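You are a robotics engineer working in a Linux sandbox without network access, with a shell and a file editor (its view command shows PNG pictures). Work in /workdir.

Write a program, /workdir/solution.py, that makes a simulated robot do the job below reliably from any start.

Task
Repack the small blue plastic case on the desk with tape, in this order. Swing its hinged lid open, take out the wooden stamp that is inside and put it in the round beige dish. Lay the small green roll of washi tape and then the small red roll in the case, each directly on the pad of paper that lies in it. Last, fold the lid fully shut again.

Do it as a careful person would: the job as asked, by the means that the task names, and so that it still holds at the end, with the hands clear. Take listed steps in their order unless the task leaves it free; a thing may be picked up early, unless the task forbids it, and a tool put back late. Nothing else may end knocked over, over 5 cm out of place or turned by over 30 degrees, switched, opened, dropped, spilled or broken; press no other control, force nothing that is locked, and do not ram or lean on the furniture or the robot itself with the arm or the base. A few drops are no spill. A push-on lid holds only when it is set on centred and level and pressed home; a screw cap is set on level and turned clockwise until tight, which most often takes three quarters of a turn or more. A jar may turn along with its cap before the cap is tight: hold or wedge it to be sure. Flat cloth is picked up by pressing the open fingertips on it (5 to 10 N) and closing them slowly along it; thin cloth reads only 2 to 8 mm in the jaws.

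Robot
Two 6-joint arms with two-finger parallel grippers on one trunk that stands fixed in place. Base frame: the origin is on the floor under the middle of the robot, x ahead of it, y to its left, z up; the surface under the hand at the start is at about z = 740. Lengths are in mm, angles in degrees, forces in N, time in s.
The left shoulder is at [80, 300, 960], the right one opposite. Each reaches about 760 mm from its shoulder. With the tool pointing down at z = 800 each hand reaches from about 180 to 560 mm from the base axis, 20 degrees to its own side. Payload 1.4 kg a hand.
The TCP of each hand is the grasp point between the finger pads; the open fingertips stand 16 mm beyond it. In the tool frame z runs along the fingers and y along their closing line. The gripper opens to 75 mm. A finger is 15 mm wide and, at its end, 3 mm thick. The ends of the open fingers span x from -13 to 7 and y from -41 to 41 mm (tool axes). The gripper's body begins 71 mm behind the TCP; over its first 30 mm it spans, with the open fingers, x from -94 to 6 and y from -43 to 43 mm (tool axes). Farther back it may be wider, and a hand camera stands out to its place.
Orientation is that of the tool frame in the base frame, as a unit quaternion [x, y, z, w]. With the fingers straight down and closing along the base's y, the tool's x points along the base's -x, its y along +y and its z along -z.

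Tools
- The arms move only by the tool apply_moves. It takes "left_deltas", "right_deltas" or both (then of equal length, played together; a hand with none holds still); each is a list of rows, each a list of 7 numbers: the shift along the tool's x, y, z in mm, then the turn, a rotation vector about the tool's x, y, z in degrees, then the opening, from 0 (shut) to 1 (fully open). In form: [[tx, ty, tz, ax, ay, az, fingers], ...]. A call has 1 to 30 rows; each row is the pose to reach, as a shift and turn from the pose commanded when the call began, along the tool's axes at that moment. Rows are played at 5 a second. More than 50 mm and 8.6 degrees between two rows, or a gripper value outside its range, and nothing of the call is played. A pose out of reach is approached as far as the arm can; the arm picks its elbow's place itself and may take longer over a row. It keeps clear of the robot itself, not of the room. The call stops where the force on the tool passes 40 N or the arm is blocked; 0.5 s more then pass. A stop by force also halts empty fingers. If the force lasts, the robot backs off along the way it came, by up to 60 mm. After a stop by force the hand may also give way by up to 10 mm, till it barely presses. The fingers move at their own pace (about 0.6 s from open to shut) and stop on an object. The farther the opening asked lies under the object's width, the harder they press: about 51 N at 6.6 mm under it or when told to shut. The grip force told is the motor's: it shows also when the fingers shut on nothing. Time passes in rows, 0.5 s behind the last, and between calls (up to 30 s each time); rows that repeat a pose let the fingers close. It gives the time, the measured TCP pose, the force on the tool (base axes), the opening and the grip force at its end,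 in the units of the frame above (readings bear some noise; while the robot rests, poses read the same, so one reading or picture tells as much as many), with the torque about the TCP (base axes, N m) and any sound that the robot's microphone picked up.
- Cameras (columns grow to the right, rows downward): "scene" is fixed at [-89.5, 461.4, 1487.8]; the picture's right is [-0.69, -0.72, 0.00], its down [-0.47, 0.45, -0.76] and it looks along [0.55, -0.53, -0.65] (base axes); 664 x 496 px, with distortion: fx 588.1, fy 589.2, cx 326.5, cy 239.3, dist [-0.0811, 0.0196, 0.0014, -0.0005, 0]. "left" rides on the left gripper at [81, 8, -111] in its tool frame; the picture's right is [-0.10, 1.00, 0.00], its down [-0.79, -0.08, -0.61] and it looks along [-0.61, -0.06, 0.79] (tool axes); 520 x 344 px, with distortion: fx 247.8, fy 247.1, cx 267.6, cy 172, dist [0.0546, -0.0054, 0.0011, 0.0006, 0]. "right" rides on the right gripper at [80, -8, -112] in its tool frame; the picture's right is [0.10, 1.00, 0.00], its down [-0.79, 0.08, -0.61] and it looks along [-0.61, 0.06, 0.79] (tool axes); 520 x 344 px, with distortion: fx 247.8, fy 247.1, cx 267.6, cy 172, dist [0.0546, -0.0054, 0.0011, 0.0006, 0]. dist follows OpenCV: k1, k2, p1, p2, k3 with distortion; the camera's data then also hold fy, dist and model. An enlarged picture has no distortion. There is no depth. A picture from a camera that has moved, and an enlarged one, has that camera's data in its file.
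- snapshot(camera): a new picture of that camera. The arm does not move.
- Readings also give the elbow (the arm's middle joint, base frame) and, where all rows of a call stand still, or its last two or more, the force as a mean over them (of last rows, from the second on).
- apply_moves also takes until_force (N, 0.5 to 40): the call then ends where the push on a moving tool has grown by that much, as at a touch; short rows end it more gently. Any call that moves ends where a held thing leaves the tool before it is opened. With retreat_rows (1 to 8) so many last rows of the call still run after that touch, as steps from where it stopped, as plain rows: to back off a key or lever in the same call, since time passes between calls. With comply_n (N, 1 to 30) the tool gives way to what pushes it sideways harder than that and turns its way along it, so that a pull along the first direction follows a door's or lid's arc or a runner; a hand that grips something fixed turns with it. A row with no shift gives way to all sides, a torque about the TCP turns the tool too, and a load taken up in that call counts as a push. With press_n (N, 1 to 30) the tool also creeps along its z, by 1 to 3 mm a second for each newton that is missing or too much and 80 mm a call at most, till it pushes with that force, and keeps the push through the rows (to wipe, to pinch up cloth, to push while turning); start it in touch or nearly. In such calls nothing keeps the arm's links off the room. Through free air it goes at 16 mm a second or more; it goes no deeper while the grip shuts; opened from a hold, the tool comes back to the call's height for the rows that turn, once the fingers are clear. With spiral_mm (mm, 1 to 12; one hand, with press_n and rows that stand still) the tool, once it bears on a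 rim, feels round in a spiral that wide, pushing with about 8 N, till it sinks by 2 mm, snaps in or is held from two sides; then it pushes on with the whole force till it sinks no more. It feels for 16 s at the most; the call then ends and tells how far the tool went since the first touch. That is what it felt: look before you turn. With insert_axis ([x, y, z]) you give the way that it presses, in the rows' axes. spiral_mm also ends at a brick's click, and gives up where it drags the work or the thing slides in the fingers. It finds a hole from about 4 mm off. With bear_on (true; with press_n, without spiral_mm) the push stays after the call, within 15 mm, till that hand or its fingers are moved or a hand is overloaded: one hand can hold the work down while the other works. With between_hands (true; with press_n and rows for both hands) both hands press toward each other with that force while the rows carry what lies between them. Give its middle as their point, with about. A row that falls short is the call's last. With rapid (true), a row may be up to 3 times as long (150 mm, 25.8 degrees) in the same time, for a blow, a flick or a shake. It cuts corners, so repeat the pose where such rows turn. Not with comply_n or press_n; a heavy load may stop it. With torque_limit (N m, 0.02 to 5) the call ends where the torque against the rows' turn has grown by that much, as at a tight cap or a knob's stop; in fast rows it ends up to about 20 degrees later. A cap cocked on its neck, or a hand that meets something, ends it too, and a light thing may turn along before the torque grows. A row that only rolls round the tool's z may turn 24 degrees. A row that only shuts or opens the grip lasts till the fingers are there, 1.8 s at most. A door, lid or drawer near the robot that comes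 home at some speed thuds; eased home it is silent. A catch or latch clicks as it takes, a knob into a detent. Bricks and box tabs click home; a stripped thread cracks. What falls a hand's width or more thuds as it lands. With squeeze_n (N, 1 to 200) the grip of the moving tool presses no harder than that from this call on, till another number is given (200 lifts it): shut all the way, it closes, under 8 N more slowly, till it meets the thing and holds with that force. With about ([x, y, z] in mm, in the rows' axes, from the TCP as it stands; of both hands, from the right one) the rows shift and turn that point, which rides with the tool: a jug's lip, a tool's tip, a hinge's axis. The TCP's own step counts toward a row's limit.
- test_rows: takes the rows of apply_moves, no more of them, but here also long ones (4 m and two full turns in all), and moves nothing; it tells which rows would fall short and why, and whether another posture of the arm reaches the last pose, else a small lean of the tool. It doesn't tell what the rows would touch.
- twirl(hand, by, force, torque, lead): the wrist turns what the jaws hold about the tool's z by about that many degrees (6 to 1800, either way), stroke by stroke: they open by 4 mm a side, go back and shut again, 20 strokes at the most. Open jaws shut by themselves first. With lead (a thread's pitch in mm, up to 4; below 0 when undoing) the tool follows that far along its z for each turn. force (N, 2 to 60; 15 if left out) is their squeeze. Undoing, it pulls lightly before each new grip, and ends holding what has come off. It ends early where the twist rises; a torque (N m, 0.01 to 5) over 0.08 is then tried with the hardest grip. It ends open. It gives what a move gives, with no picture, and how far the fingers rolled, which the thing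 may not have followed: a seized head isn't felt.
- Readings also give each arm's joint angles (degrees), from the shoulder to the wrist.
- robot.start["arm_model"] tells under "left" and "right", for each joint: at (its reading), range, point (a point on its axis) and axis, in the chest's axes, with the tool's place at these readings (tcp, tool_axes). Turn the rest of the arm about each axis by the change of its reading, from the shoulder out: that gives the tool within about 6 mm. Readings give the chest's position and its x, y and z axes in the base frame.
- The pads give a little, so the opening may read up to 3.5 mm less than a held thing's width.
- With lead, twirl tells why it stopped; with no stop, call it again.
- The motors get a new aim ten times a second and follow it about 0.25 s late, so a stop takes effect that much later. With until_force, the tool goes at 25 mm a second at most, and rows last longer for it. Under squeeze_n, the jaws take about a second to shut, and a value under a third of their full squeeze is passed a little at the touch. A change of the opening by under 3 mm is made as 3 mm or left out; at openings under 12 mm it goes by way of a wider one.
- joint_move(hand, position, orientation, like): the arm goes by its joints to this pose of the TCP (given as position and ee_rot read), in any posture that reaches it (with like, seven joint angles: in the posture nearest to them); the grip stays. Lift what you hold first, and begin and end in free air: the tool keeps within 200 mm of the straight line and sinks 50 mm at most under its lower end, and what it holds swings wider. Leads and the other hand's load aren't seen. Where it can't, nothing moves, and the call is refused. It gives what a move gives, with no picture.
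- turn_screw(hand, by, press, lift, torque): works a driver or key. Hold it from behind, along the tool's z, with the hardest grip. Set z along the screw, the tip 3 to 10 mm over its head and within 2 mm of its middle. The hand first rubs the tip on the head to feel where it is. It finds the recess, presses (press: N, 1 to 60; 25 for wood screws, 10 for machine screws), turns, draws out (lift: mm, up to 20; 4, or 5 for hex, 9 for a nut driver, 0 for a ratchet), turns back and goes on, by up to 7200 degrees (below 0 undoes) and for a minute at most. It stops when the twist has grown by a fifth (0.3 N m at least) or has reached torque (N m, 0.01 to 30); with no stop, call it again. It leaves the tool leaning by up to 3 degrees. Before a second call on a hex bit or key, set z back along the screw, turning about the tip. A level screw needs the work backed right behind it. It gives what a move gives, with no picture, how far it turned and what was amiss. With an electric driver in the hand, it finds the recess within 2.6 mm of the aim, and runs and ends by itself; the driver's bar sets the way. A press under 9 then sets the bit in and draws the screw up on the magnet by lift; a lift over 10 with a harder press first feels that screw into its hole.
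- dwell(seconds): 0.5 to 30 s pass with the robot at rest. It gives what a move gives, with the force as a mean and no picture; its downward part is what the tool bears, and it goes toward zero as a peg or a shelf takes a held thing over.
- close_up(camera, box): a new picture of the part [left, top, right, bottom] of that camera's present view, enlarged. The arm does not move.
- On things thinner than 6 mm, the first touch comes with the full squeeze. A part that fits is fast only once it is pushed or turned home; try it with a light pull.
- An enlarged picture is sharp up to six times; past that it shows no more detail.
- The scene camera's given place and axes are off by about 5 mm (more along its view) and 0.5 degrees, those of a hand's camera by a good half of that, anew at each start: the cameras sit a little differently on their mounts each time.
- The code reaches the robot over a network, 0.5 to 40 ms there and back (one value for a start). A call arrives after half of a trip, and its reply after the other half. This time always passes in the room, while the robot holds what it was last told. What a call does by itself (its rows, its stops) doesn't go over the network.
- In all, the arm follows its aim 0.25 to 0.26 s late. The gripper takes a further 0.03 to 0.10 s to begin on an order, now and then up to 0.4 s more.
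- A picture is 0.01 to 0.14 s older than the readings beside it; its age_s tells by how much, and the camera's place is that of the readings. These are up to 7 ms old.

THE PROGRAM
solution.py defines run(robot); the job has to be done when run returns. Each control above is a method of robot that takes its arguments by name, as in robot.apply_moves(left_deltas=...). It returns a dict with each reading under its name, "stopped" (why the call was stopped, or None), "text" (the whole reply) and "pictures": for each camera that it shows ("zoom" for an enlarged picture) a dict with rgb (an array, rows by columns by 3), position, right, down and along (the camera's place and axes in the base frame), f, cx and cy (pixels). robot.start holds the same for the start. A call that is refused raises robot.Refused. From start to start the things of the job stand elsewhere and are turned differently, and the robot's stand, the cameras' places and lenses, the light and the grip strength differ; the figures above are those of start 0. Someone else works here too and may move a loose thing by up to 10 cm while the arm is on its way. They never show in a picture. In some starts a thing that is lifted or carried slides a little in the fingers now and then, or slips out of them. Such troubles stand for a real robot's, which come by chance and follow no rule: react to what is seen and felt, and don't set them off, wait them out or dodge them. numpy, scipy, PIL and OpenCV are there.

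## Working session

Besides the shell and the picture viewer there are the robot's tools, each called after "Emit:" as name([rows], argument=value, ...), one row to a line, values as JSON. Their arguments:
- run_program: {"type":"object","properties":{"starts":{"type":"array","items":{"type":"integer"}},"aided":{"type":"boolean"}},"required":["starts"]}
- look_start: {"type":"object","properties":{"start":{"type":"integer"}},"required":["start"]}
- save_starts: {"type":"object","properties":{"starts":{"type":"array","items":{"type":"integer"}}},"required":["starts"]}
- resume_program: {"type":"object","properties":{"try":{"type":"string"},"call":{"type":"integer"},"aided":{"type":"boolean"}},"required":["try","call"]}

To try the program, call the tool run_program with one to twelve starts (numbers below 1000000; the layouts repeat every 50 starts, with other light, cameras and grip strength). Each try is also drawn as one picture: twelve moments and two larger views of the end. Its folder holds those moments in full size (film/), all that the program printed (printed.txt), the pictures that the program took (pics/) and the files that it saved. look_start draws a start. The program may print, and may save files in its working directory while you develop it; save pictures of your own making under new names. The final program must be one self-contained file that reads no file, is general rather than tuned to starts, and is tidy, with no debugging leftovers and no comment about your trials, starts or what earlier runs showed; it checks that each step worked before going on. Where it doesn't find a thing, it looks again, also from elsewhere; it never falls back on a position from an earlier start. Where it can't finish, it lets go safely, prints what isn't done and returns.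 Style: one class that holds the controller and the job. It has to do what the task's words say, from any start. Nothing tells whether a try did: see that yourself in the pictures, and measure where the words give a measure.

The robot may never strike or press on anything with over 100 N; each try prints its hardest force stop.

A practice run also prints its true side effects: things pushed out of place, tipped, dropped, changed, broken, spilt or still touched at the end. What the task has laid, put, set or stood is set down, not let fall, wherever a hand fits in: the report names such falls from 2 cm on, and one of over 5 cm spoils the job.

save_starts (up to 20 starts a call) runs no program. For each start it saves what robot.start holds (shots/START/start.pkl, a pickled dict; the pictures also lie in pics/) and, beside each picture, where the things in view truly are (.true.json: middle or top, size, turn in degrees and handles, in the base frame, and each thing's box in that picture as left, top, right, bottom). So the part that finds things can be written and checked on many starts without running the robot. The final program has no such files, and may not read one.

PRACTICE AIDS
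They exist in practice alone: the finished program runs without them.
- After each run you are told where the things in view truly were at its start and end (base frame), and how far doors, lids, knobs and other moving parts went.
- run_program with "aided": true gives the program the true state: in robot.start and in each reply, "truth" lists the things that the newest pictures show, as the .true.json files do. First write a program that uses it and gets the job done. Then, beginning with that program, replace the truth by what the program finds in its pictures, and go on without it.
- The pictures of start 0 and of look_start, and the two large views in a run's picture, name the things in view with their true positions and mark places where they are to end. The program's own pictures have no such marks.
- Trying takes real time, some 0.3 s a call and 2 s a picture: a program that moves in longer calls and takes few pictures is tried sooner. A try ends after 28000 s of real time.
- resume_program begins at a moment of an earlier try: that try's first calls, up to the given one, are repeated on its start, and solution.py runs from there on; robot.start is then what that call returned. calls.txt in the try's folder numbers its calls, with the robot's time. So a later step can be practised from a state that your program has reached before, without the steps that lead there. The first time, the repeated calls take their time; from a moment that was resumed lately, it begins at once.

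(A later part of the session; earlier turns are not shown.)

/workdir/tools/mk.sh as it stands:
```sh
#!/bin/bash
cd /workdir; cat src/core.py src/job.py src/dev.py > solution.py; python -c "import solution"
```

Emit:
run_program(starts=[40,41,42,43,44,45,46,47,48,49])

```text
start 40: the program ran to its end; ended at 322 s after 167 calls; force stops 0; side effects: none; picture: runs/065_start40/film.png
truly, at the start (base frame, mm): autumn leaves project case lid middle [509.0, -30.0, 798.0], turned to -0.0 degrees (shut 0.0, open 170.0); rubber stamp middle [510.0, -30.0, 771.0], turned -180.0 degrees; sorting dish middle [555.0, 149.0, 758.0], turned -131.0 degrees; washi tape middle [410.0, -280.0, 747.0], turned -26.0 degrees; paper pad middle [510.0, -30.0, 750.0], turned -90.0 degrees; washi tape middle [571.0, -293.0, 747.0], turned -153.0 degrees; class card middle [450.0, -430.0, 741.0], turned -180.0 degrees; sequin packet middle [586.0, 385.0, 875.0], turned 179.0 degrees; sequin packet middle [582.0, 387.0, 846.0], turned 180.0 degrees; sequin packet middle [586.0, 386.0, 817.0], turned 178.0 degrees; sequin packet middle [581.0, 393.0, 788.0], turned -179.0 degrees; basket middle [585.0, 390.0, 802.0], turned -90.0 degrees; sequin packet middle [582.0, 389.0, 759.0], turned -178.0 degrees; stapler arm middle [685.0, 239.0, 781.0], turned to -0.0 degrees (shut 0.0, open 9.0); project case middle [510.0, -30.0, 768.0], turned -90.0 degrees; stapler middle [685.0, 240.0, 756.0], turned -100.0 degrees
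truly, at the end (base frame, mm): autumn leaves project case lid middle [481.0, -32.0, 798.0], turned to -0.0 degrees (shut 0.0, open 170.0); rubber stamp middle [556.0, 152.0, 760.0], turned 161.0 degrees; sorting dish middle [556.0, 149.0, 758.0], turned -130.0 degrees; washi tape middle [466.0, -11.0, 763.0], turned -5.0 degrees; paper pad middle [492.0, -34.0, 750.0], turned -90.0 degrees; washi tape middle [506.0, -53.0, 763.0], turned -167.0 degrees; sequin packet middle [586.0, 385.0, 875.0], turned 179.0 degrees; class card middle [450.0, -430.0, 741.0], turned -180.0 degrees; basket middle [585.0, 390.0, 802.0], turned -90.0 degrees; gel pen middle [705.0, -209.0, 979.0], turned -31.0 degrees; coloured pencil middle [698.0, 114.0, 910.0], turned -176.0 degrees; stapler arm middle [685.0, 239.0, 781.0], turned to -0.0 degrees (shut 0.0, open 9.0); gel pen middle [720.0, -318.0, 1006.0], turned 180.0 degrees; gel pen middle [717.0, -240.0, 1006.0], turned -177.0 degrees; coloured pencil middle [696.0, 98.0, 910.0], turned -117.0 degrees; gel pen middle [720.0, -350.0, 1006.0], turned 180.0 degrees
truly, parts that move: autumn leaves project case lid turns from 0 (shut) to 170 (open) degrees: -0 at the start, -0 to 106.1 on the way, -0 at the end; stapler arm turns from 0 (shut) to 9 (open) degrees: -0 at the start, -0 to -0 on the way, -0 at the end
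The case is repacked and shut.

start 41: the program ran to its end; ended at 325 s after 169 calls; force stops 0; side effects: none; picture: runs/065_start41/film.png
truly, at the start (base frame, mm): autumn leaves project case lid middle [459.0, 20.0, 798.0], turned to -0.0 degrees (shut 0.0, open 170.0); rubber stamp middle [460.0, 20.0, 771.0], turned -180.0 degrees; sorting dish middle [415.0, 199.0, 758.0], turned -22.0 degrees; washi tape middle [533.0, -242.0, 747.0], turned -91.0 degrees; paper pad middle [460.0, 20.0, 750.0], turned -90.0 degrees; washi tape middle [552.0, -133.0, 747.0], turned 153.0 degrees; class card middle [400.0, -380.0, 741.0], turned -180.0 degrees; sequin packet middle [536.0, 435.0, 875.0], turned 179.0 degrees; sequin packet middle [532.0, 437.0, 846.0], turned 180.0 degrees; sequin packet middle [536.0, 436.0, 817.0], turned 178.0 degrees; basket middle [535.0, 440.0, 802.0], turned -90.0 degrees; sequin packet middle [531.0, 443.0, 788.0], turned -179.0 degrees; sequin packet middle [532.0, 439.0, 759.0], turned -178.0 degrees; stapler arm middle [635.0, 289.0, 781.0], turned to -0.0 degrees (shut 0.0, open 9.0); stapler middle [635.0, 290.0, 756.0], turned -100.0 degrees; coloured pencil middle [648.0, 164.0, 910.0], turned -176.0 degrees
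truly, at the end (base frame, mm): autumn leaves project case lid middle [452.0, 22.0, 798.0], turned to -0.0 degrees (shut 0.0, open 170.0); rubber stamp middle [416.0, 202.0, 760.0], turned 161.0 degrees; sorting dish middle [417.0, 198.0, 758.0], turned -21.0 degrees; washi tape middle [439.0, 44.0, 763.0], turned -75.0 degrees; paper pad middle [463.0, 23.0, 750.0], turned -92.0 degrees; washi tape middle [476.0, -1.0, 763.0], turned 121.0 degrees; sequin packet middle [536.0, 435.0, 875.0], turned 179.0 degrees; class card middle [400.0, -380.0, 741.0], turned -180.0 degrees; basket middle [535.0, 440.0, 802.0], turned -90.0 degrees; gel pen middle [655.0, -159.0, 979.0], turned -31.0 degrees; stapler arm middle [635.0, 289.0, 781.0], turned to -0.0 degrees (shut 0.0, open 9.0); coloured pencil middle [648.0, 164.0, 910.0], turned -176.0 degrees; gel pen middle [670.0, -268.0, 1006.0], turned 180.0 degrees; gel pen middle [667.0, -190.0, 1006.0], turned -177.0 degrees; coloured pencil middle [646.0, 148.0, 910.0], turned -117.0 degrees; gel pen middle [670.0, -300.0, 1006.0], turned 180.0 degrees
truly, parts that move: autumn leaves project case lid turns from 0 (shut) to 170 (open) degrees: -0 at the start, -0 to 106.4 on the way, -0 at the end; stapler arm turns from 0 (shut) to 9 (open) degrees: -0 at the start, -0 to -0 on the way, -0 at the end
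Trying to lay the green roll in the case: the green roll is no longer where it was
The case is repacked and shut.

start 42: the program ran to its end; ended at 231 s after 183 calls; force stops 0; side effects: project case was pushed out of place; picture: runs/065_start42/film.png
truly, at the start (base frame, mm): autumn leaves project case lid middle [509.0, 20.0, 798.0], turned to -0.0 degrees (shut 0.0, open 170.0); rubber stamp middle [510.0, 20.0, 771.0], turned -180.0 degrees; sorting dish middle [431.0, 181.0, 758.0], turned -37.0 degrees; washi tape middle [473.0, -147.0, 747.0], turned 92.0 degrees; paper pad middle [510.0, 20.0, 750.0], turned -90.0 degrees; washi tape middle [581.0, -211.0, 747.0], turned 119.0 degrees; class card middle [450.0, -380.0, 741.0], turned -180.0 degrees; sequin packet middle [586.0, 435.0, 875.0], turned 179.0 degrees; sequin packet middle [582.0, 437.0, 846.0], turned 180.0 degrees; sequin packet middle [586.0, 436.0, 817.0], turned 178.0 degrees; sequin packet middle [581.0, 443.0, 788.0], turned -179.0 degrees; basket middle [585.0, 440.0, 802.0], turned -90.0 degrees; sequin packet middle [582.0, 439.0, 759.0], turned -178.0 degrees; stapler arm middle [685.0, 289.0, 781.0], turned to -0.0 degrees (shut 0.0, open 9.0); stapler middle [685.0, 290.0, 756.0], turned -100.0 degrees; project case middle [510.0, 20.0, 768.0], turned -90.0 degrees
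truly, at the end (base frame, mm): autumn leaves project case lid middle [427.0, -32.0, 801.0], turned to 2.6 degrees (shut 0.0, open 170.0); rubber stamp middle [463.0, -9.0, 771.0], turned -159.0 degrees; sorting dish middle [415.0, 208.0, 758.0], turned -37.0 degrees; washi tape middle [473.0, -147.0, 747.0], turned 92.0 degrees; paper pad middle [437.0, -26.0, 750.0], turned -69.0 degrees; washi tape middle [581.0, -211.0, 747.0], turned 119.0 degrees; sequin packet middle [584.0, 444.0, 875.0], turned 179.0 degrees; class card middle [450.0, -380.0, 741.0], turned -180.0 degrees; sequin packet middle [579.0, 446.0, 846.0], turned -180.0 degrees; sequin packet middle [584.0, 445.0, 817.0], turned 178.0 degrees; sequin packet middle [579.0, 453.0, 788.0], turned -179.0 degrees; basket middle [582.0, 451.0, 802.0], turned -90.0 degrees; project case middle [427.0, -32.0, 768.0], turned -69.0 degrees; sequin packet middle [579.0, 449.0, 759.0], turned -178.0 degrees; gel pen middle [705.0, -159.0, 979.0], turned -31.0 degrees; gel pen middle [720.0, -268.0, 1006.0], turned 180.0 degrees
truly, parts that move: autumn leaves project case lid turns from 0 (shut) to 170 (open) degrees: -0 at the start, -0 to 86.8 on the way, 2.6 at the end; stapler arm turns from 0 (shut) to 9 (open) degrees: -0 at the start, -0 to -0 on the way, -0 at the end
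Trying to open the lid: stopped in row 5 (left hand): the arm was blocked (hand on something outside); the commanded pose is now the measured one
Trying to open the lid: something holds the arm back
Trying to open the lid: the case is not to be seen
Trying to open the lid: the case is not to be seen
Trying to open the lid: the case is not to be seen
Trying to open the lid: the case is not to be seen
Trying to open the lid: the case is not to be seen
Trying to open the lid: the case is not to be seen
Not done: open the lid; put the stamp in the dish; lay the green roll in the case; lay the red roll in the case; shut the lid

start 43: the program ran to its end; ended at 327 s after 163 calls; force stops 0; side effects: none; picture: runs/065_start43/film.png
truly, at the start (base frame, mm): autumn leaves project case lid middle [459.0, 20.0, 798.0], turned to -0.0 degrees (shut 0.0, open 170.0); rubber stamp middle [460.0, 20.0, 771.0], turned -180.0 degrees; sorting dish middle [490.0, 229.0, 758.0], turned 42.0 degrees; washi tape middle [499.0, -125.0, 747.0], turned -12.0 degrees; paper pad middle [460.0, 20.0, 750.0], turned -90.0 degrees; washi tape middle [515.0, -356.0, 747.0], turned -175.0 degrees; class card middle [400.0, -380.0, 741.0], turned -180.0 degrees; sequin packet middle [536.0, 435.0, 875.0], turned 179.0 degrees; sequin packet middle [532.0, 437.0, 846.0], turned 180.0 degrees; sequin packet middle [536.0, 436.0, 817.0], turned 178.0 degrees; basket middle [535.0, 440.0, 802.0], turned -90.0 degrees; sequin packet middle [531.0, 443.0, 788.0], turned -179.0 degrees; sequin packet middle [532.0, 439.0, 759.0], turned -178.0 degrees; stapler arm middle [635.0, 289.0, 781.0], turned to -0.0 degrees (shut 0.0, open 9.0); stapler middle [635.0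, 290.0, 756.0], turned -100.0 degrees; coloured pencil middle [648.0, 164.0, 910.0], turned -176.0 degrees
truly, at the end (base frame, mm): autumn leaves project case lid middle [450.0, 20.0, 798.0], turned to -0.0 degrees (shut 0.0, open 170.0); rubber stamp middle [489.0, 233.0, 760.0], turned 171.0 degrees; sorting dish middle [491.0, 230.0, 758.0], turned 43.0 degrees; washi tape middle [437.0, 42.0, 763.0], turned -43.0 degrees; paper pad middle [462.0, 21.0, 750.0], turned -90.0 degrees; washi tape middle [475.0, -3.0, 763.0], turned -172.0 degrees; sequin packet middle [536.0, 435.0, 875.0], turned 179.0 degrees; sequin packet middle [532.0, 437.0, 846.0], turned 180.0 degrees; class card middle [400.0, -380.0, 741.0], turned -180.0 degrees; sequin packet middle [536.0, 436.0, 817.0], turned 178.0 degrees; basket middle [535.0, 440.0, 802.0], turned -90.0 degrees; sequin packet middle [531.0, 443.0, 788.0], turned -179.0 degrees; coloured pencil middle [648.0, 164.0, 910.0], turned -176.0 degrees; gel pen middle [655.0, -159.0, 979.0], turned -31.0 degrees; stapler arm middle [635.0, 289.0, 781.0], turned to -0.0 degrees (shut 0.0, open 9.0); gel pen middle [670.0, -268.0, 1006.0], turned 180.0 degrees
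truly, parts that move: autumn leaves project case lid turns from 0 (shut) to 170 (open) degrees: -0 at the start, -0 to 105.2 on the way, -0 at the end; stapler arm turns from 0 (shut) to 9 (open) degrees: -0 at the start, -0 to -0 on the way, -0 at the end
The case is repacked and shut.

start 44: the program ran to its end; ended at 333 s after 172 calls; force stops 0; side effects: none; picture: runs/065_start44/film.png
truly, at the start (base frame, mm): autumn leaves project case lid middle [409.0, -30.0, 798.0], turned to -0.0 degrees (shut 0.0, open 170.0); rubber stamp middle [410.0, -30.0, 771.0], turned -180.0 degrees; sorting dish middle [313.0, 161.0, 758.0], turned 160.0 degrees; washi tape middle [304.0, -230.0, 747.0], turned 174.0 degrees; paper pad middle [410.0, -30.0, 750.0], turned -90.0 degrees; washi tape middle [506.0, -253.0, 747.0], turned 69.0 degrees; sequin packet middle [486.0, 385.0, 875.0], turned 179.0 degrees; sequin packet middle [482.0, 387.0, 846.0], turned 180.0 degrees; sequin packet middle [486.0, 386.0, 817.0], turned 178.0 degrees; basket middle [485.0, 390.0, 802.0], turned -90.0 degrees; sequin packet middle [481.0, 393.0, 788.0], turned -179.0 degrees; sequin packet middle [482.0, 389.0, 759.0], turned -178.0 degrees; class card middle [350.0, -430.0, 741.0], turned -180.0 degrees; stapler arm middle [585.0, 239.0, 781.0], turned to -0.0 degrees (shut 0.0, open 9.0); stapler middle [585.0, 240.0, 756.0], turned -100.0 degrees; gel pen middle [605.0, -209.0, 979.0], turned -31.0 degrees
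truly, at the end (base frame, mm): autumn leaves project case lid middle [398.0, -32.0, 798.0], turned to -0.0 degrees (shut 0.0, open 170.0); rubber stamp middle [313.0, 161.0, 760.0], turned 132.0 degrees; sorting dish middle [316.0, 158.0, 758.0], turned 160.0 degrees; washi tape middle [385.0, -12.0, 763.0], turned -164.0 degrees; paper pad middle [409.0, -29.0, 750.0], turned -88.0 degrees; washi tape middle [423.0, -54.0, 763.0], turned 59.0 degrees; sequin packet middle [486.0, 385.0, 875.0], turned 179.0 degrees; class card middle [350.0, -430.0, 741.0], turned -180.0 degrees; basket middle [485.0, 390.0, 802.0], turned -90.0 degrees; gel pen middle [605.0, -209.0, 979.0], turned -31.0 degrees; gel pen middle [620.0, -318.0, 1006.0], turned 180.0 degrees; gel pen middle [617.0, -240.0, 1006.0], turned -177.0 degrees; stapler arm middle [585.0, 239.0, 781.0], turned to -0.0 degrees (shut 0.0, open 9.0); coloured pencil middle [598.0, 114.0, 910.0], turned -176.0 degrees; gel pen middle [620.0, -350.0, 1006.0], turned 180.0 degrees; coloured pencil middle [596.0, 98.0, 910.0], turned -117.0 degrees
truly, parts that move: autumn leaves project case lid turns from 0 (shut) to 170 (open) degrees: -0 at the start, -0 to 105.3 on the way, -0 at the end; stapler arm turns from 0 (shut) to 9 (open) degrees: -0 at the start, -0 to -0 on the way, -0 at the end
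Trying to lay the green roll in the case: the green roll is no longer where it was
The case is repacked and shut.

start 45: the program ran to its end; ended at 353 s after 180 calls; force stops 0; side effects: none; picture: runs/065_start45/film.png
truly, at the start (base frame, mm): autumn leaves project case lid middle [409.0, 20.0, 798.0], turned to -0.0 degrees (shut 0.0, open 170.0); rubber stamp middle [410.0, 20.0, 771.0], turned -180.0 degrees; sorting dish middle [322.0, 326.0, 758.0], turned 156.0 degrees; washi tape middle [462.0, -209.0, 747.0], turned 126.0 degrees; paper pad middle [410.0, 20.0, 750.0], turned -90.0 degrees; washi tape middle [519.0, -344.0, 747.0], turned 71.0 degrees; sequin packet middle [486.0, 435.0, 875.0], turned 179.0 degrees; sequin packet middle [482.0, 437.0, 846.0], turned 180.0 degrees; class card middle [350.0, -380.0, 741.0], turned -180.0 degrees; sequin packet middle [486.0, 436.0, 817.0], turned 178.0 degrees; basket middle [485.0, 440.0, 802.0], turned -90.0 degrees; sequin packet middle [481.0, 443.0, 788.0], turned -179.0 degrees; sequin packet middle [482.0, 439.0, 759.0], turned -178.0 degrees; stapler arm middle [585.0, 289.0, 781.0], turned to -0.0 degrees (shut 0.0, open 9.0); stapler middle [585.0, 290.0, 756.0], turned -100.0 degrees; coloured pencil middle [598.0, 164.0, 910.0], turned -176.0 degrees
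truly, at the end (base frame, mm): autumn leaves project case lid middle [407.0, 23.0, 798.0], turned to -0.0 degrees (shut 0.0, open 170.0); rubber stamp middle [320.0, 327.0, 760.0], turned -131.0 degrees; sorting dish middle [324.0, 327.0, 758.0], turned 156.0 degrees; washi tape middle [394.0, 45.0, 763.0], turned 135.0 degrees; paper pad middle [419.0, 23.0, 750.0], turned -92.0 degrees; washi tape middle [430.0, -2.0, 763.0], turned 60.0 degrees; sequin packet middle [486.0, 435.0, 875.0], turned 179.0 degrees; sequin packet middle [482.0, 437.0, 846.0], turned 180.0 degrees; class card middle [350.0, -380.0, 741.0], turned -180.0 degrees; basket middle [485.0, 440.0, 802.0], turned -90.0 degrees; stapler arm middle [585.0, 289.0, 781.0], turned to -0.0 degrees (shut 0.0, open 9.0); coloured pencil middle [598.0, 164.0, 910.0], turned -176.0 degrees; coloured pencil middle [596.0, 148.0, 910.0], turned -117.0 degrees; gel pen middle [605.0, -159.0, 979.0], turned -31.0 degrees; coloured pencil middle [612.0, 170.0, 910.0], turned 124.0 degrees; gel pen middle [617.0, -190.0, 1006.0], turned -177.0 degrees
truly, parts that move: autumn leaves project case lid turns from 0 (shut) to 170 (open) degrees: -0 at the start, -0 to 106.1 on the way, -0 at the end; stapler arm turns from 0 (shut) to 9 (open) degrees: -0 at the start, -0 to -0 on the way, -0 at the end
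The case is repacked and shut.

start 46: the program ran to its end; ended at 327 s after 170 calls; force stops 0; side effects: none; picture: runs/065_start46/film.png
truly, at the start (base frame, mm): autumn leaves project case lid middle [459.0, -30.0, 798.0], turned to -0.0 degrees (shut 0.0, open 170.0); rubber stamp middle [460.0, -30.0, 771.0], turned -180.0 degrees; sorting dish middle [367.0, 130.0, 758.0], turned -20.0 degrees; washi tape middle [391.0, -213.0, 747.0], turned 114.0 degrees; paper pad middle [460.0, -30.0, 750.0], turned -90.0 degrees; washi tape middle [525.0, -210.0, 747.0], turned -40.0 degrees; sequin packet middle [536.0, 385.0, 875.0], turned 179.0 degrees; sequin packet middle [532.0, 387.0, 846.0], turned 180.0 degrees; sequin packet middle [536.0, 386.0, 817.0], turned 178.0 degrees; class card middle [400.0, -430.0, 741.0], turned -180.0 degrees; sequin packet middle [531.0, 393.0, 788.0], turned -179.0 degrees; basket middle [535.0, 390.0, 802.0], turned -90.0 degrees; sequin packet middle [532.0, 389.0, 759.0], turned -178.0 degrees; stapler arm middle [635.0, 239.0, 781.0], turned to -0.0 degrees (shut 0.0, open 9.0); stapler middle [635.0, 240.0, 756.0], turned -100.0 degrees; gel pen middle [655.0, -209.0, 979.0], turned -31.0 degrees
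truly, at the end (base frame, mm): autumn leaves project case lid middle [451.0, -32.0, 798.0], turned to -0.0 degrees (shut 0.0, open 170.0); rubber stamp middle [365.0, 133.0, 760.0], turned 151.0 degrees; sorting dish middle [369.0, 130.0, 758.0], turned -20.0 degrees; washi tape middle [435.0, -10.0, 763.0], turned 134.0 degrees; paper pad middle [462.0, -31.0, 750.0], turned -89.0 degrees; washi tape middle [477.0, -54.0, 763.0], turned -59.0 degrees; sequin packet middle [536.0, 385.0, 875.0], turned 179.0 degrees; sequin packet middle [532.0, 387.0, 846.0], turned 180.0 degrees; class card middle [400.0, -430.0, 741.0], turned -180.0 degrees; basket middle [535.0, 390.0, 802.0], turned -90.0 degrees; gel pen middle [655.0, -209.0, 979.0], turned -31.0 degrees; coloured pencil middle [648.0, 114.0, 910.0], turned -176.0 degrees; stapler arm middle [635.0, 239.0, 781.0], turned to -0.0 degrees (shut 0.0, open 9.0); gel pen middle [667.0, -240.0, 1006.0], turned -177.0 degrees; gel pen middle [670.0, -318.0, 1006.0], turned 180.0 degrees; coloured pencil middle [646.0, 98.0, 910.0], turned -117.0 degrees
truly, parts that move: autumn leaves project case lid turns from 0 (shut) to 170 (open) degrees: -0 at the start, -0 to 106.7 on the way, -0 at the end; stapler arm turns from 0 (shut) to 9 (open) degrees: -0 at the start, -0 to -0 on the way, -0 at the end
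Trying to lay the green roll in the case: the green roll is no longer where it was
The case is repacked and shut.

start 47: the program ran to its end; ended at 417 s after 220 calls; force stops 0; side effects: none; picture: runs/065_start47/film.png
truly, at the start (base frame, mm): autumn leaves project case lid middle [459.0, 70.0, 798.0], turned to -0.0 degrees (shut 0.0, open 170.0); rubber stamp middle [460.0, 70.0, 771.0], turned -180.0 degrees; sorting dish middle [405.0, 279.0, 758.0], turned 121.0 degrees; washi tape middle [383.0, -221.0, 747.0], turned -82.0 degrees; paper pad middle [460.0, 70.0, 750.0], turned -90.0 degrees; washi tape middle [524.0, -250.0, 747.0], turned 163.0 degrees; class card middle [400.0, -330.0, 741.0], turned -180.0 degrees; sequin packet middle [536.0, 485.0, 875.0], turned 179.0 degrees; sequin packet middle [532.0, 487.0, 846.0], turned 180.0 degrees; sequin packet middle [536.0, 486.0, 817.0], turned 178.0 degrees; basket middle [535.0, 490.0, 802.0], turned -90.0 degrees; sequin packet middle [531.0, 493.0, 788.0], turned -179.0 degrees; stapler arm middle [635.0, 339.0, 781.0], turned to -0.0 degrees (shut 0.0, open 9.0); sequin packet middle [532.0, 489.0, 759.0], turned -178.0 degrees; coloured pencil middle [648.0, 214.0, 910.0], turned -176.0 degrees; project case middle [460.0, 70.0, 768.0], turned -90.0 degrees
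truly, at the end (base frame, mm): autumn leaves project case lid middle [451.0, 71.0, 798.0], turned to -0.0 degrees (shut 0.0, open 170.0); rubber stamp middle [414.0, 280.0, 760.0], turned -180.0 degrees; sorting dish middle [410.0, 278.0, 758.0], turned 121.0 degrees; washi tape middle [441.0, 96.0, 763.0], turned -75.0 degrees; paper pad middle [463.0, 71.0, 750.0], turned -93.0 degrees; washi tape middle [473.0, 49.0, 763.0], turned 142.0 degrees; sequin packet middle [536.0, 485.0, 875.0], turned 179.0 degrees; sequin packet middle [532.0, 487.0, 846.0], turned 180.0 degrees; class card middle [400.0, -330.0, 741.0], turned 180.0 degrees; sequin packet middle [536.0, 486.0, 817.0], turned 178.0 degrees; basket middle [535.0, 490.0, 802.0], turned -90.0 degrees; sequin packet middle [531.0, 493.0, 788.0], turned -179.0 degrees; sequin packet middle [532.0, 489.0, 759.0], turned -178.0 degrees; gel pen middle [655.0, -109.0, 979.0], turned -31.0 degrees; stapler arm middle [635.0, 339.0, 781.0], turned to -0.0 degrees (shut 0.0, open 9.0); gel pen middle [667.0, -140.0, 1006.0], turned -177.0 degrees
truly, parts that move: autumn leaves project case lid turns from 0 (shut) to 170 (open) degrees: -0 at the start, -0 to 108.2 on the way, -0 at the end; stapler arm turns from 0 (shut) to 9 (open) degrees: -0 at the start, -0 to -0 on the way, -0 at the end
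Trying to put the stamp in the dish: stopped in row 6 (left hand): the held thing left the tool; the commanded pose is now the measured one
The case is repacked and shut.

start 48: the program ran to its end; ended at 452 s after 292 calls; force stops 0; side effects: project case was pushed out of place; project case is still touched; paper pad is still touched; picture: runs/065_start48/film.png
truly, at the start (base frame, mm): autumn leaves project case lid middle [509.0, 20.0, 798.0], turned to -0.0 degrees (shut 0.0, open 170.0); rubber stamp middle [510.0, 20.0, 771.0], turned -180.0 degrees; sorting dish middle [479.0, 245.0, 758.0], turned 134.0 degrees; washi tape middle [425.0, -143.0, 747.0], turned 157.0 degrees; paper pad middle [510.0, 20.0, 750.0], turned -90.0 degrees; washi tape middle [616.0, -116.0, 747.0], turned 57.0 degrees; class card middle [450.0, -380.0, 741.0], turned -180.0 degrees; sequin packet middle [586.0, 435.0, 875.0], turned 179.0 degrees; sequin packet middle [582.0, 437.0, 846.0], turned 180.0 degrees; sequin packet middle [586.0, 436.0, 817.0], turned 178.0 degrees; sequin packet middle [581.0, 443.0, 788.0], turned -179.0 degrees; basket middle [585.0, 440.0, 802.0], turned -90.0 degrees; sequin packet middle [582.0, 439.0, 759.0], turned -178.0 degrees; stapler arm middle [685.0, 289.0, 781.0], turned to -0.0 degrees (shut 0.0, open 9.0); stapler middle [685.0, 290.0, 756.0], turned -100.0 degrees; project case middle [510.0, 20.0, 768.0], turned -90.0 degrees
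truly, at the end (base frame, mm): autumn leaves project case lid middle [622.0, 98.0, 828.0], turned to 153.6 degrees (shut 0.0, open 170.0); rubber stamp middle [487.0, 290.0, 760.0], turned -177.0 degrees; sorting dish middle [485.0, 293.0, 758.0], turned 154.0 degrees; washi tape middle [495.0, 186.0, 763.0], turned 138.0 degrees; paper pad middle [505.0, 153.0, 750.0], turned -112.0 degrees; washi tape middle [506.0, 130.0, 763.0], turned 34.0 degrees; project case middle [495.0, 151.0, 768.0], turned -113.0 degrees; stapler middle [685.0, 290.0, 756.0], turned -100.0 degrees; stapler arm middle [685.0, 289.0, 781.0], turned to -0.0 degrees (shut 0.0, open 9.0); clips carton middle [710.0, 150.0, 785.0], turned -90.0 degrees; basket middle [585.0, 441.0, 802.0], turned -90.0 degrees; sequin packet middle [582.0, 437.0, 846.0], turned 180.0 degrees; class card middle [450.0, -380.0, 741.0], turned -180.0 degrees; pen cup middle [732.0, 180.0, 890.0], turned 173.0 degrees; sequin packet middle [586.0, 435.0, 875.0], turned 179.0 degrees; coloured pencil middle [719.0, 176.0, 909.0], turned -124.0 degrees
truly, parts that move: autumn leaves project case lid turns from 0 (shut) to 170 (open) degrees: -0 at the start, -0 to 153.6 on the way, 153.6 at the end; stapler arm turns from 0 (shut) to 9 (open) degrees: -0 at the start, -0 to -0 on the way, -0 at the end
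Trying to shut the lid: the case is not to be seen
Trying to shut the lid: the case is not to be seen
Trying to shut the lid: the case is not to be seen
Trying to shut the lid: the case is not to be seen
Trying to shut the lid: the case is not to be seen
Trying to shut the lid: the case is not to be seen
Trying to shut the lid: the case is not to be seen
Trying to shut the lid: the case is not to be seen
Not done: shut the lid

start 49: the program ran to its end; ended at 327 s after 168 calls; force stops 0; side effects: none; picture: runs/065_start49/film.png
truly, at the start (base frame, mm): autumn leaves project case lid middle [459.0, 70.0, 798.0], turned to -0.0 degrees (shut 0.0, open 170.0); rubber stamp middle [460.0, 70.0, 771.0], turned -180.0 degrees; sorting dish middle [470.0, 254.0, 758.0], turned 156.0 degrees; washi tape middle [426.0, -169.0, 747.0], turned -17.0 degrees; paper pad middle [460.0, 70.0, 750.0], turned -90.0 degrees; washi tape middle [419.0, -76.0, 747.0], turned 100.0 degrees; class card middle [400.0, -330.0, 741.0], turned -180.0 degrees; sequin packet middle [536.0, 485.0, 875.0], turned 179.0 degrees; sequin packet middle [532.0, 487.0, 846.0], turned 180.0 degrees; sequin packet middle [536.0, 486.0, 817.0], turned 178.0 degrees; basket middle [535.0, 490.0, 802.0], turned -90.0 degrees; sequin packet middle [531.0, 493.0, 788.0], turned -179.0 degrees; stapler arm middle [635.0, 339.0, 781.0], turned to -0.0 degrees (shut 0.0, open 9.0); coloured pencil middle [648.0, 214.0, 910.0], turned -176.0 degrees; sequin packet middle [532.0, 489.0, 759.0], turned -178.0 degrees; project case middle [460.0, 70.0, 768.0], turned -90.0 degrees
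truly, at the end (base frame, mm): autumn leaves project case lid middle [452.0, 70.0, 798.0], turned to -0.0 degrees (shut 0.0, open 170.0); rubber stamp middle [470.0, 258.0, 760.0], turned 172.0 degrees; sorting dish middle [471.0, 255.0, 758.0], turned 158.0 degrees; washi tape middle [436.0, 94.0, 763.0], turned -6.0 degrees; paper pad middle [463.0, 72.0, 750.0], turned -92.0 degrees; washi tape middle [477.0, 47.0, 763.0], turned 39.0 degrees; sequin packet middle [536.0, 485.0, 875.0], turned 179.0 degrees; sequin packet middle [532.0, 487.0, 846.0], turned 180.0 degrees; class card middle [400.0, -330.0, 741.0], turned -180.0 degrees; sequin packet middle [536.0, 486.0, 817.0], turned 178.0 degrees; basket middle [535.0, 490.0, 802.0], turned -90.0 degrees; stapler arm middle [635.0, 339.0, 781.0], turned to -0.0 degrees (shut 0.0, open 9.0); coloured pencil middle [648.0, 214.0, 910.0], turned -176.0 degrees; gel pen middle [655.0, -109.0, 979.0], turned -31.0 degrees; coloured pencil middle [646.0, 198.0, 910.0], turned -117.0 degrees; gel pen middle [667.0, -140.0, 1006.0], turned -177.0 degrees
truly, parts that move: autumn leaves project case lid turns from 0 (shut) to 170 (open) degrees: -0 at the start, -0 to 106.3 on the way, -0 at the end; stapler arm turns from 0 (shut) to 9 (open) degrees: -0 at the start, -0 to -0 on the way, -0 at the end
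Trying to lay the green roll in the case: the green roll is no longer where it was
The case is repacked and shut.
```

View /workdir/runs/065_start42/film.png

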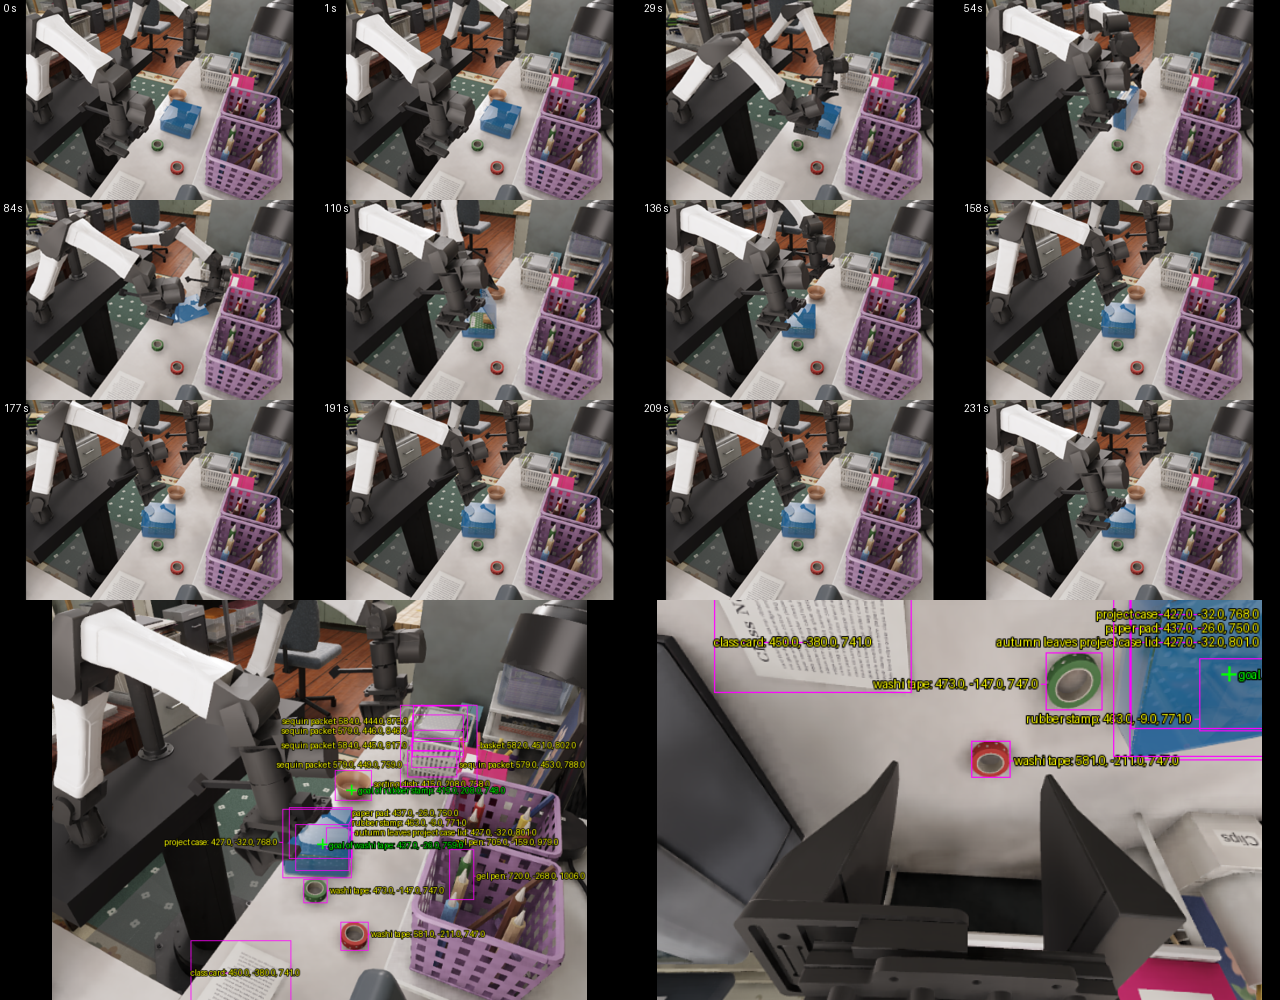

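View /workdir/runs/065_start48/film.png

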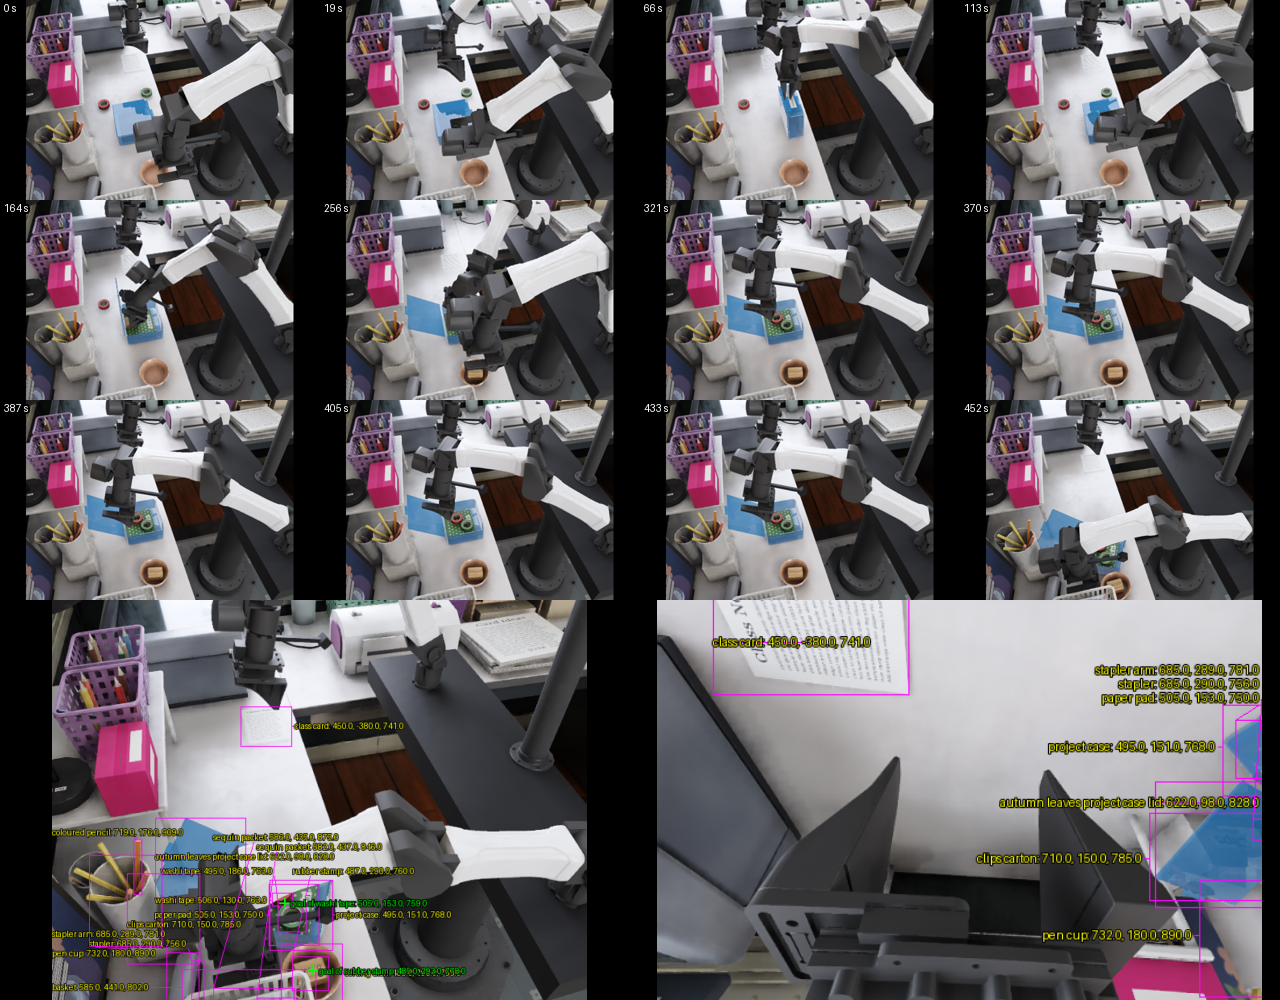

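```bash
cd /workdir; sed -n 55,80p runs/065_start42/calls.txt | cut -c1-200; ls runs/065_start42/pics | grep png | head -60 | tr '\n' ' '
```

```text
55 88.7 s snapshot
56 91.4 s apply_moves
57 93.4 s apply_moves
58 94.5 s apply_moves
59 98.4 s apply_moves
60 104.2 s apply_moves
61 104.2 s snapshot
62 107.2 s apply_moves
63 109.3 s apply_moves
64 110.5 s apply_moves
65 112.0 s apply_moves
66 113.9 s apply_moves
67 113.9 s snapshot
68 116.8 s apply_moves
69 119.5 s apply_moves
70 120.5 s apply_moves
71 125.6 s apply_moves
72 127.5 s apply_moves
73 129.7 s apply_moves
74 132.4 s apply_moves
75 134.7 s apply_moves
76 134.7 s snapshot
77 135.8 s snapshot
78 135.9 s snapshot
79 135.9 s snapshot
80 140.1 s apply_moves
000_left.png 000_right.png 000_scene.png 001_scene.png 002_left.png 003_right.png 004_scene.png 005_left.png 006_right.png 007_scene.png 008_left.png 009_right.png 010_scene.png 011_left.png 012_right.png 014_left.png 017_left.png 019_right.png 022_right.png 024_left.png 025_right.png 034_left.png 035_right.png 040_left.png 042_left.png 058_left.png 062_left.png 063_right.png 064_scene.png 065_left.png 066_right.png 074_left.png 081_left.png 093_left.png 094_scene.png 095_left.png 096_right.png 098_left.png 099_scene.png 100_left.png 101_right.png 103_left.png 104_scene.png 105_left.png 106_right.png 112_right.png 113_scene.png 114_left.png 115_right.png 117_right.png 118_scene.png 119_left.png 120_right.png 122_right.png 123_scene.png 124_left.png 125_right.png 130_right.png 131_scene.png 132_left.png 
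```

```bash
cd /workdir && tools/mk.sh
```

```text
(no output)
```

Emit:
run_program(starts=[42,48], aided=true)

```text
start 42: the program ran to its end; ended at 326 s after 165 calls; force stops 0; side effects: none; picture: runs/066_start42/film.png
truly, at the start (base frame, mm): autumn leaves project case lid middle [509.0, 20.0, 798.0], turned to -0.0 degrees (shut 0.0, open 170.0); rubber stamp middle [510.0, 20.0, 771.0], turned -180.0 degrees; sorting dish middle [431.0, 181.0, 758.0], turned -37.0 degrees; washi tape middle [473.0, -147.0, 747.0], turned 92.0 degrees; paper pad middle [510.0, 20.0, 750.0], turned -90.0 degrees; washi tape middle [581.0, -211.0, 747.0], turned 119.0 degrees; class card middle [450.0, -380.0, 741.0], turned -180.0 degrees; sequin packet middle [586.0, 435.0, 875.0], turned 179.0 degrees; sequin packet middle [582.0, 437.0, 846.0], turned 180.0 degrees; sequin packet middle [586.0, 436.0, 817.0], turned 178.0 degrees; sequin packet middle [581.0, 443.0, 788.0], turned -179.0 degrees; basket middle [585.0, 440.0, 802.0], turned -90.0 degrees; sequin packet middle [582.0, 439.0, 759.0], turned -178.0 degrees; stapler arm middle [685.0, 289.0, 781.0], turned to -0.0 degrees (shut 0.0, open 9.0); stapler middle [685.0, 290.0, 756.0], turned -100.0 degrees; project case middle [510.0, 20.0, 768.0], turned -90.0 degrees
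truly, at the end (base frame, mm): autumn leaves project case lid middle [474.0, 20.0, 798.0], turned to -0.0 degrees (shut 0.0, open 170.0); rubber stamp middle [432.0, 182.0, 760.0], turned 161.0 degrees; sorting dish middle [434.0, 180.0, 758.0], turned -37.0 degrees; washi tape middle [461.0, 41.0, 763.0], turned 90.0 degrees; paper pad middle [486.0, 20.0, 750.0], turned -90.0 degrees; washi tape middle [500.0, -4.0, 763.0], turned 102.0 degrees; sequin packet middle [586.0, 435.0, 875.0], turned 179.0 degrees; sequin packet middle [582.0, 437.0, 846.0], turned 180.0 degrees; class card middle [450.0, -380.0, 741.0], turned -180.0 degrees; sequin packet middle [586.0, 436.0, 817.0], turned 178.0 degrees; basket middle [585.0, 440.0, 802.0], turned -90.0 degrees; sequin packet middle [581.0, 443.0, 788.0], turned -179.0 degrees; sequin packet middle [582.0, 439.0, 759.0], turned -178.0 degrees; stapler arm middle [685.0, 289.0, 781.0], turned to -0.0 degrees (shut 0.0, open 9.0); gel pen middle [705.0, -159.0, 979.0], turned -31.0 degrees; coloured pencil middle [698.0, 164.0, 910.0], turned -176.0 degrees
truly, parts that move: autumn leaves project case lid turns from 0 (shut) to 170 (open) degrees: -0 at the start, -0 to 106.2 on the way, -0 at the end; stapler arm turns from 0 (shut) to 9 (open) degrees: -0 at the start, -0 to -0 on the way, -0 at the end
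The case is repacked and shut.

start 48: the program ran to its end; ended at 454 s after 290 calls; force stops 0; side effects: none; picture: runs/066_start48/film.png
truly, at the start (base frame, mm): autumn leaves project case lid middle [509.0, 20.0, 798.0], turned to -0.0 degrees (shut 0.0, open 170.0); rubber stamp middle [510.0, 20.0, 771.0], turned -180.0 degrees; sorting dish middle [479.0, 245.0, 758.0], turned 134.0 degrees; washi tape middle [425.0, -143.0, 747.0], turned 157.0 degrees; paper pad middle [510.0, 20.0, 750.0], turned -90.0 degrees; washi tape middle [616.0, -116.0, 747.0], turned 57.0 degrees; class card middle [450.0, -380.0, 741.0], turned -180.0 degrees; sequin packet middle [586.0, 435.0, 875.0], turned 179.0 degrees; sequin packet middle [582.0, 437.0, 846.0], turned 180.0 degrees; sequin packet middle [586.0, 436.0, 817.0], turned 178.0 degrees; sequin packet middle [581.0, 443.0, 788.0], turned -179.0 degrees; basket middle [585.0, 440.0, 802.0], turned -90.0 degrees; sequin packet middle [582.0, 439.0, 759.0], turned -178.0 degrees; stapler arm middle [685.0, 289.0, 781.0], turned to -0.0 degrees (shut 0.0, open 9.0); stapler middle [685.0, 290.0, 756.0], turned -100.0 degrees; project case middle [510.0, 20.0, 768.0], turned -90.0 degrees
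truly, at the end (base frame, mm): autumn leaves project case lid middle [610.0, 22.0, 841.0], turned to 142.1 degrees (shut 0.0, open 170.0); rubber stamp middle [481.0, 247.0, 760.0], turned -162.0 degrees; sorting dish middle [479.0, 245.0, 758.0], turned 134.0 degrees; washi tape middle [463.0, 44.0, 763.0], turned 157.0 degrees; paper pad middle [490.0, 22.0, 750.0], turned -90.0 degrees; washi tape middle [502.0, 0.0, 763.0], turned 45.0 degrees; sequin packet middle [586.0, 435.0, 875.0], turned 179.0 degrees; sequin packet middle [582.0, 437.0, 846.0], turned 180.0 degrees; class card middle [450.0, -380.0, 741.0], turned -180.0 degrees; basket middle [585.0, 440.0, 802.0], turned -90.0 degrees; coloured pencil middle [698.0, 164.0, 910.0], turned -176.0 degrees; stapler arm middle [685.0, 289.0, 781.0], turned to -0.0 degrees (shut 0.0, open 9.0); gel pen middle [705.0, -159.0, 979.0], turned -32.0 degrees; gel pen middle [720.0, -268.0, 1006.0], turned 180.0 degrees; coloured pencil middle [696.0, 148.0, 910.0], turned -117.0 degrees; gel pen middle [716.0, -190.0, 1006.0], turned -177.0 degrees
truly, parts that move: autumn leaves project case lid turns from 0 (shut) to 170 (open) degrees: -0 at the start, -0 to 142.1 on the way, 142.1 at the end; stapler arm turns from 0 (shut) to 9 (open) degrees: -0 at the start, -0 to -0 on the way, -0 at the end
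Trying to shut the lid: the case is not to be seen
Trying to shut the lid: the case is not to be seen
Trying to shut the lid: the case is not to be seen
Trying to shut the lid: the case is not to be seen
Trying to shut the lid: the case is not to be seen
Trying to shut the lid: the case is not to be seen
Trying to shut the lid: the case is not to be seen
Trying to shut the lid: the case is not to be seen
Not done: shut the lid
```

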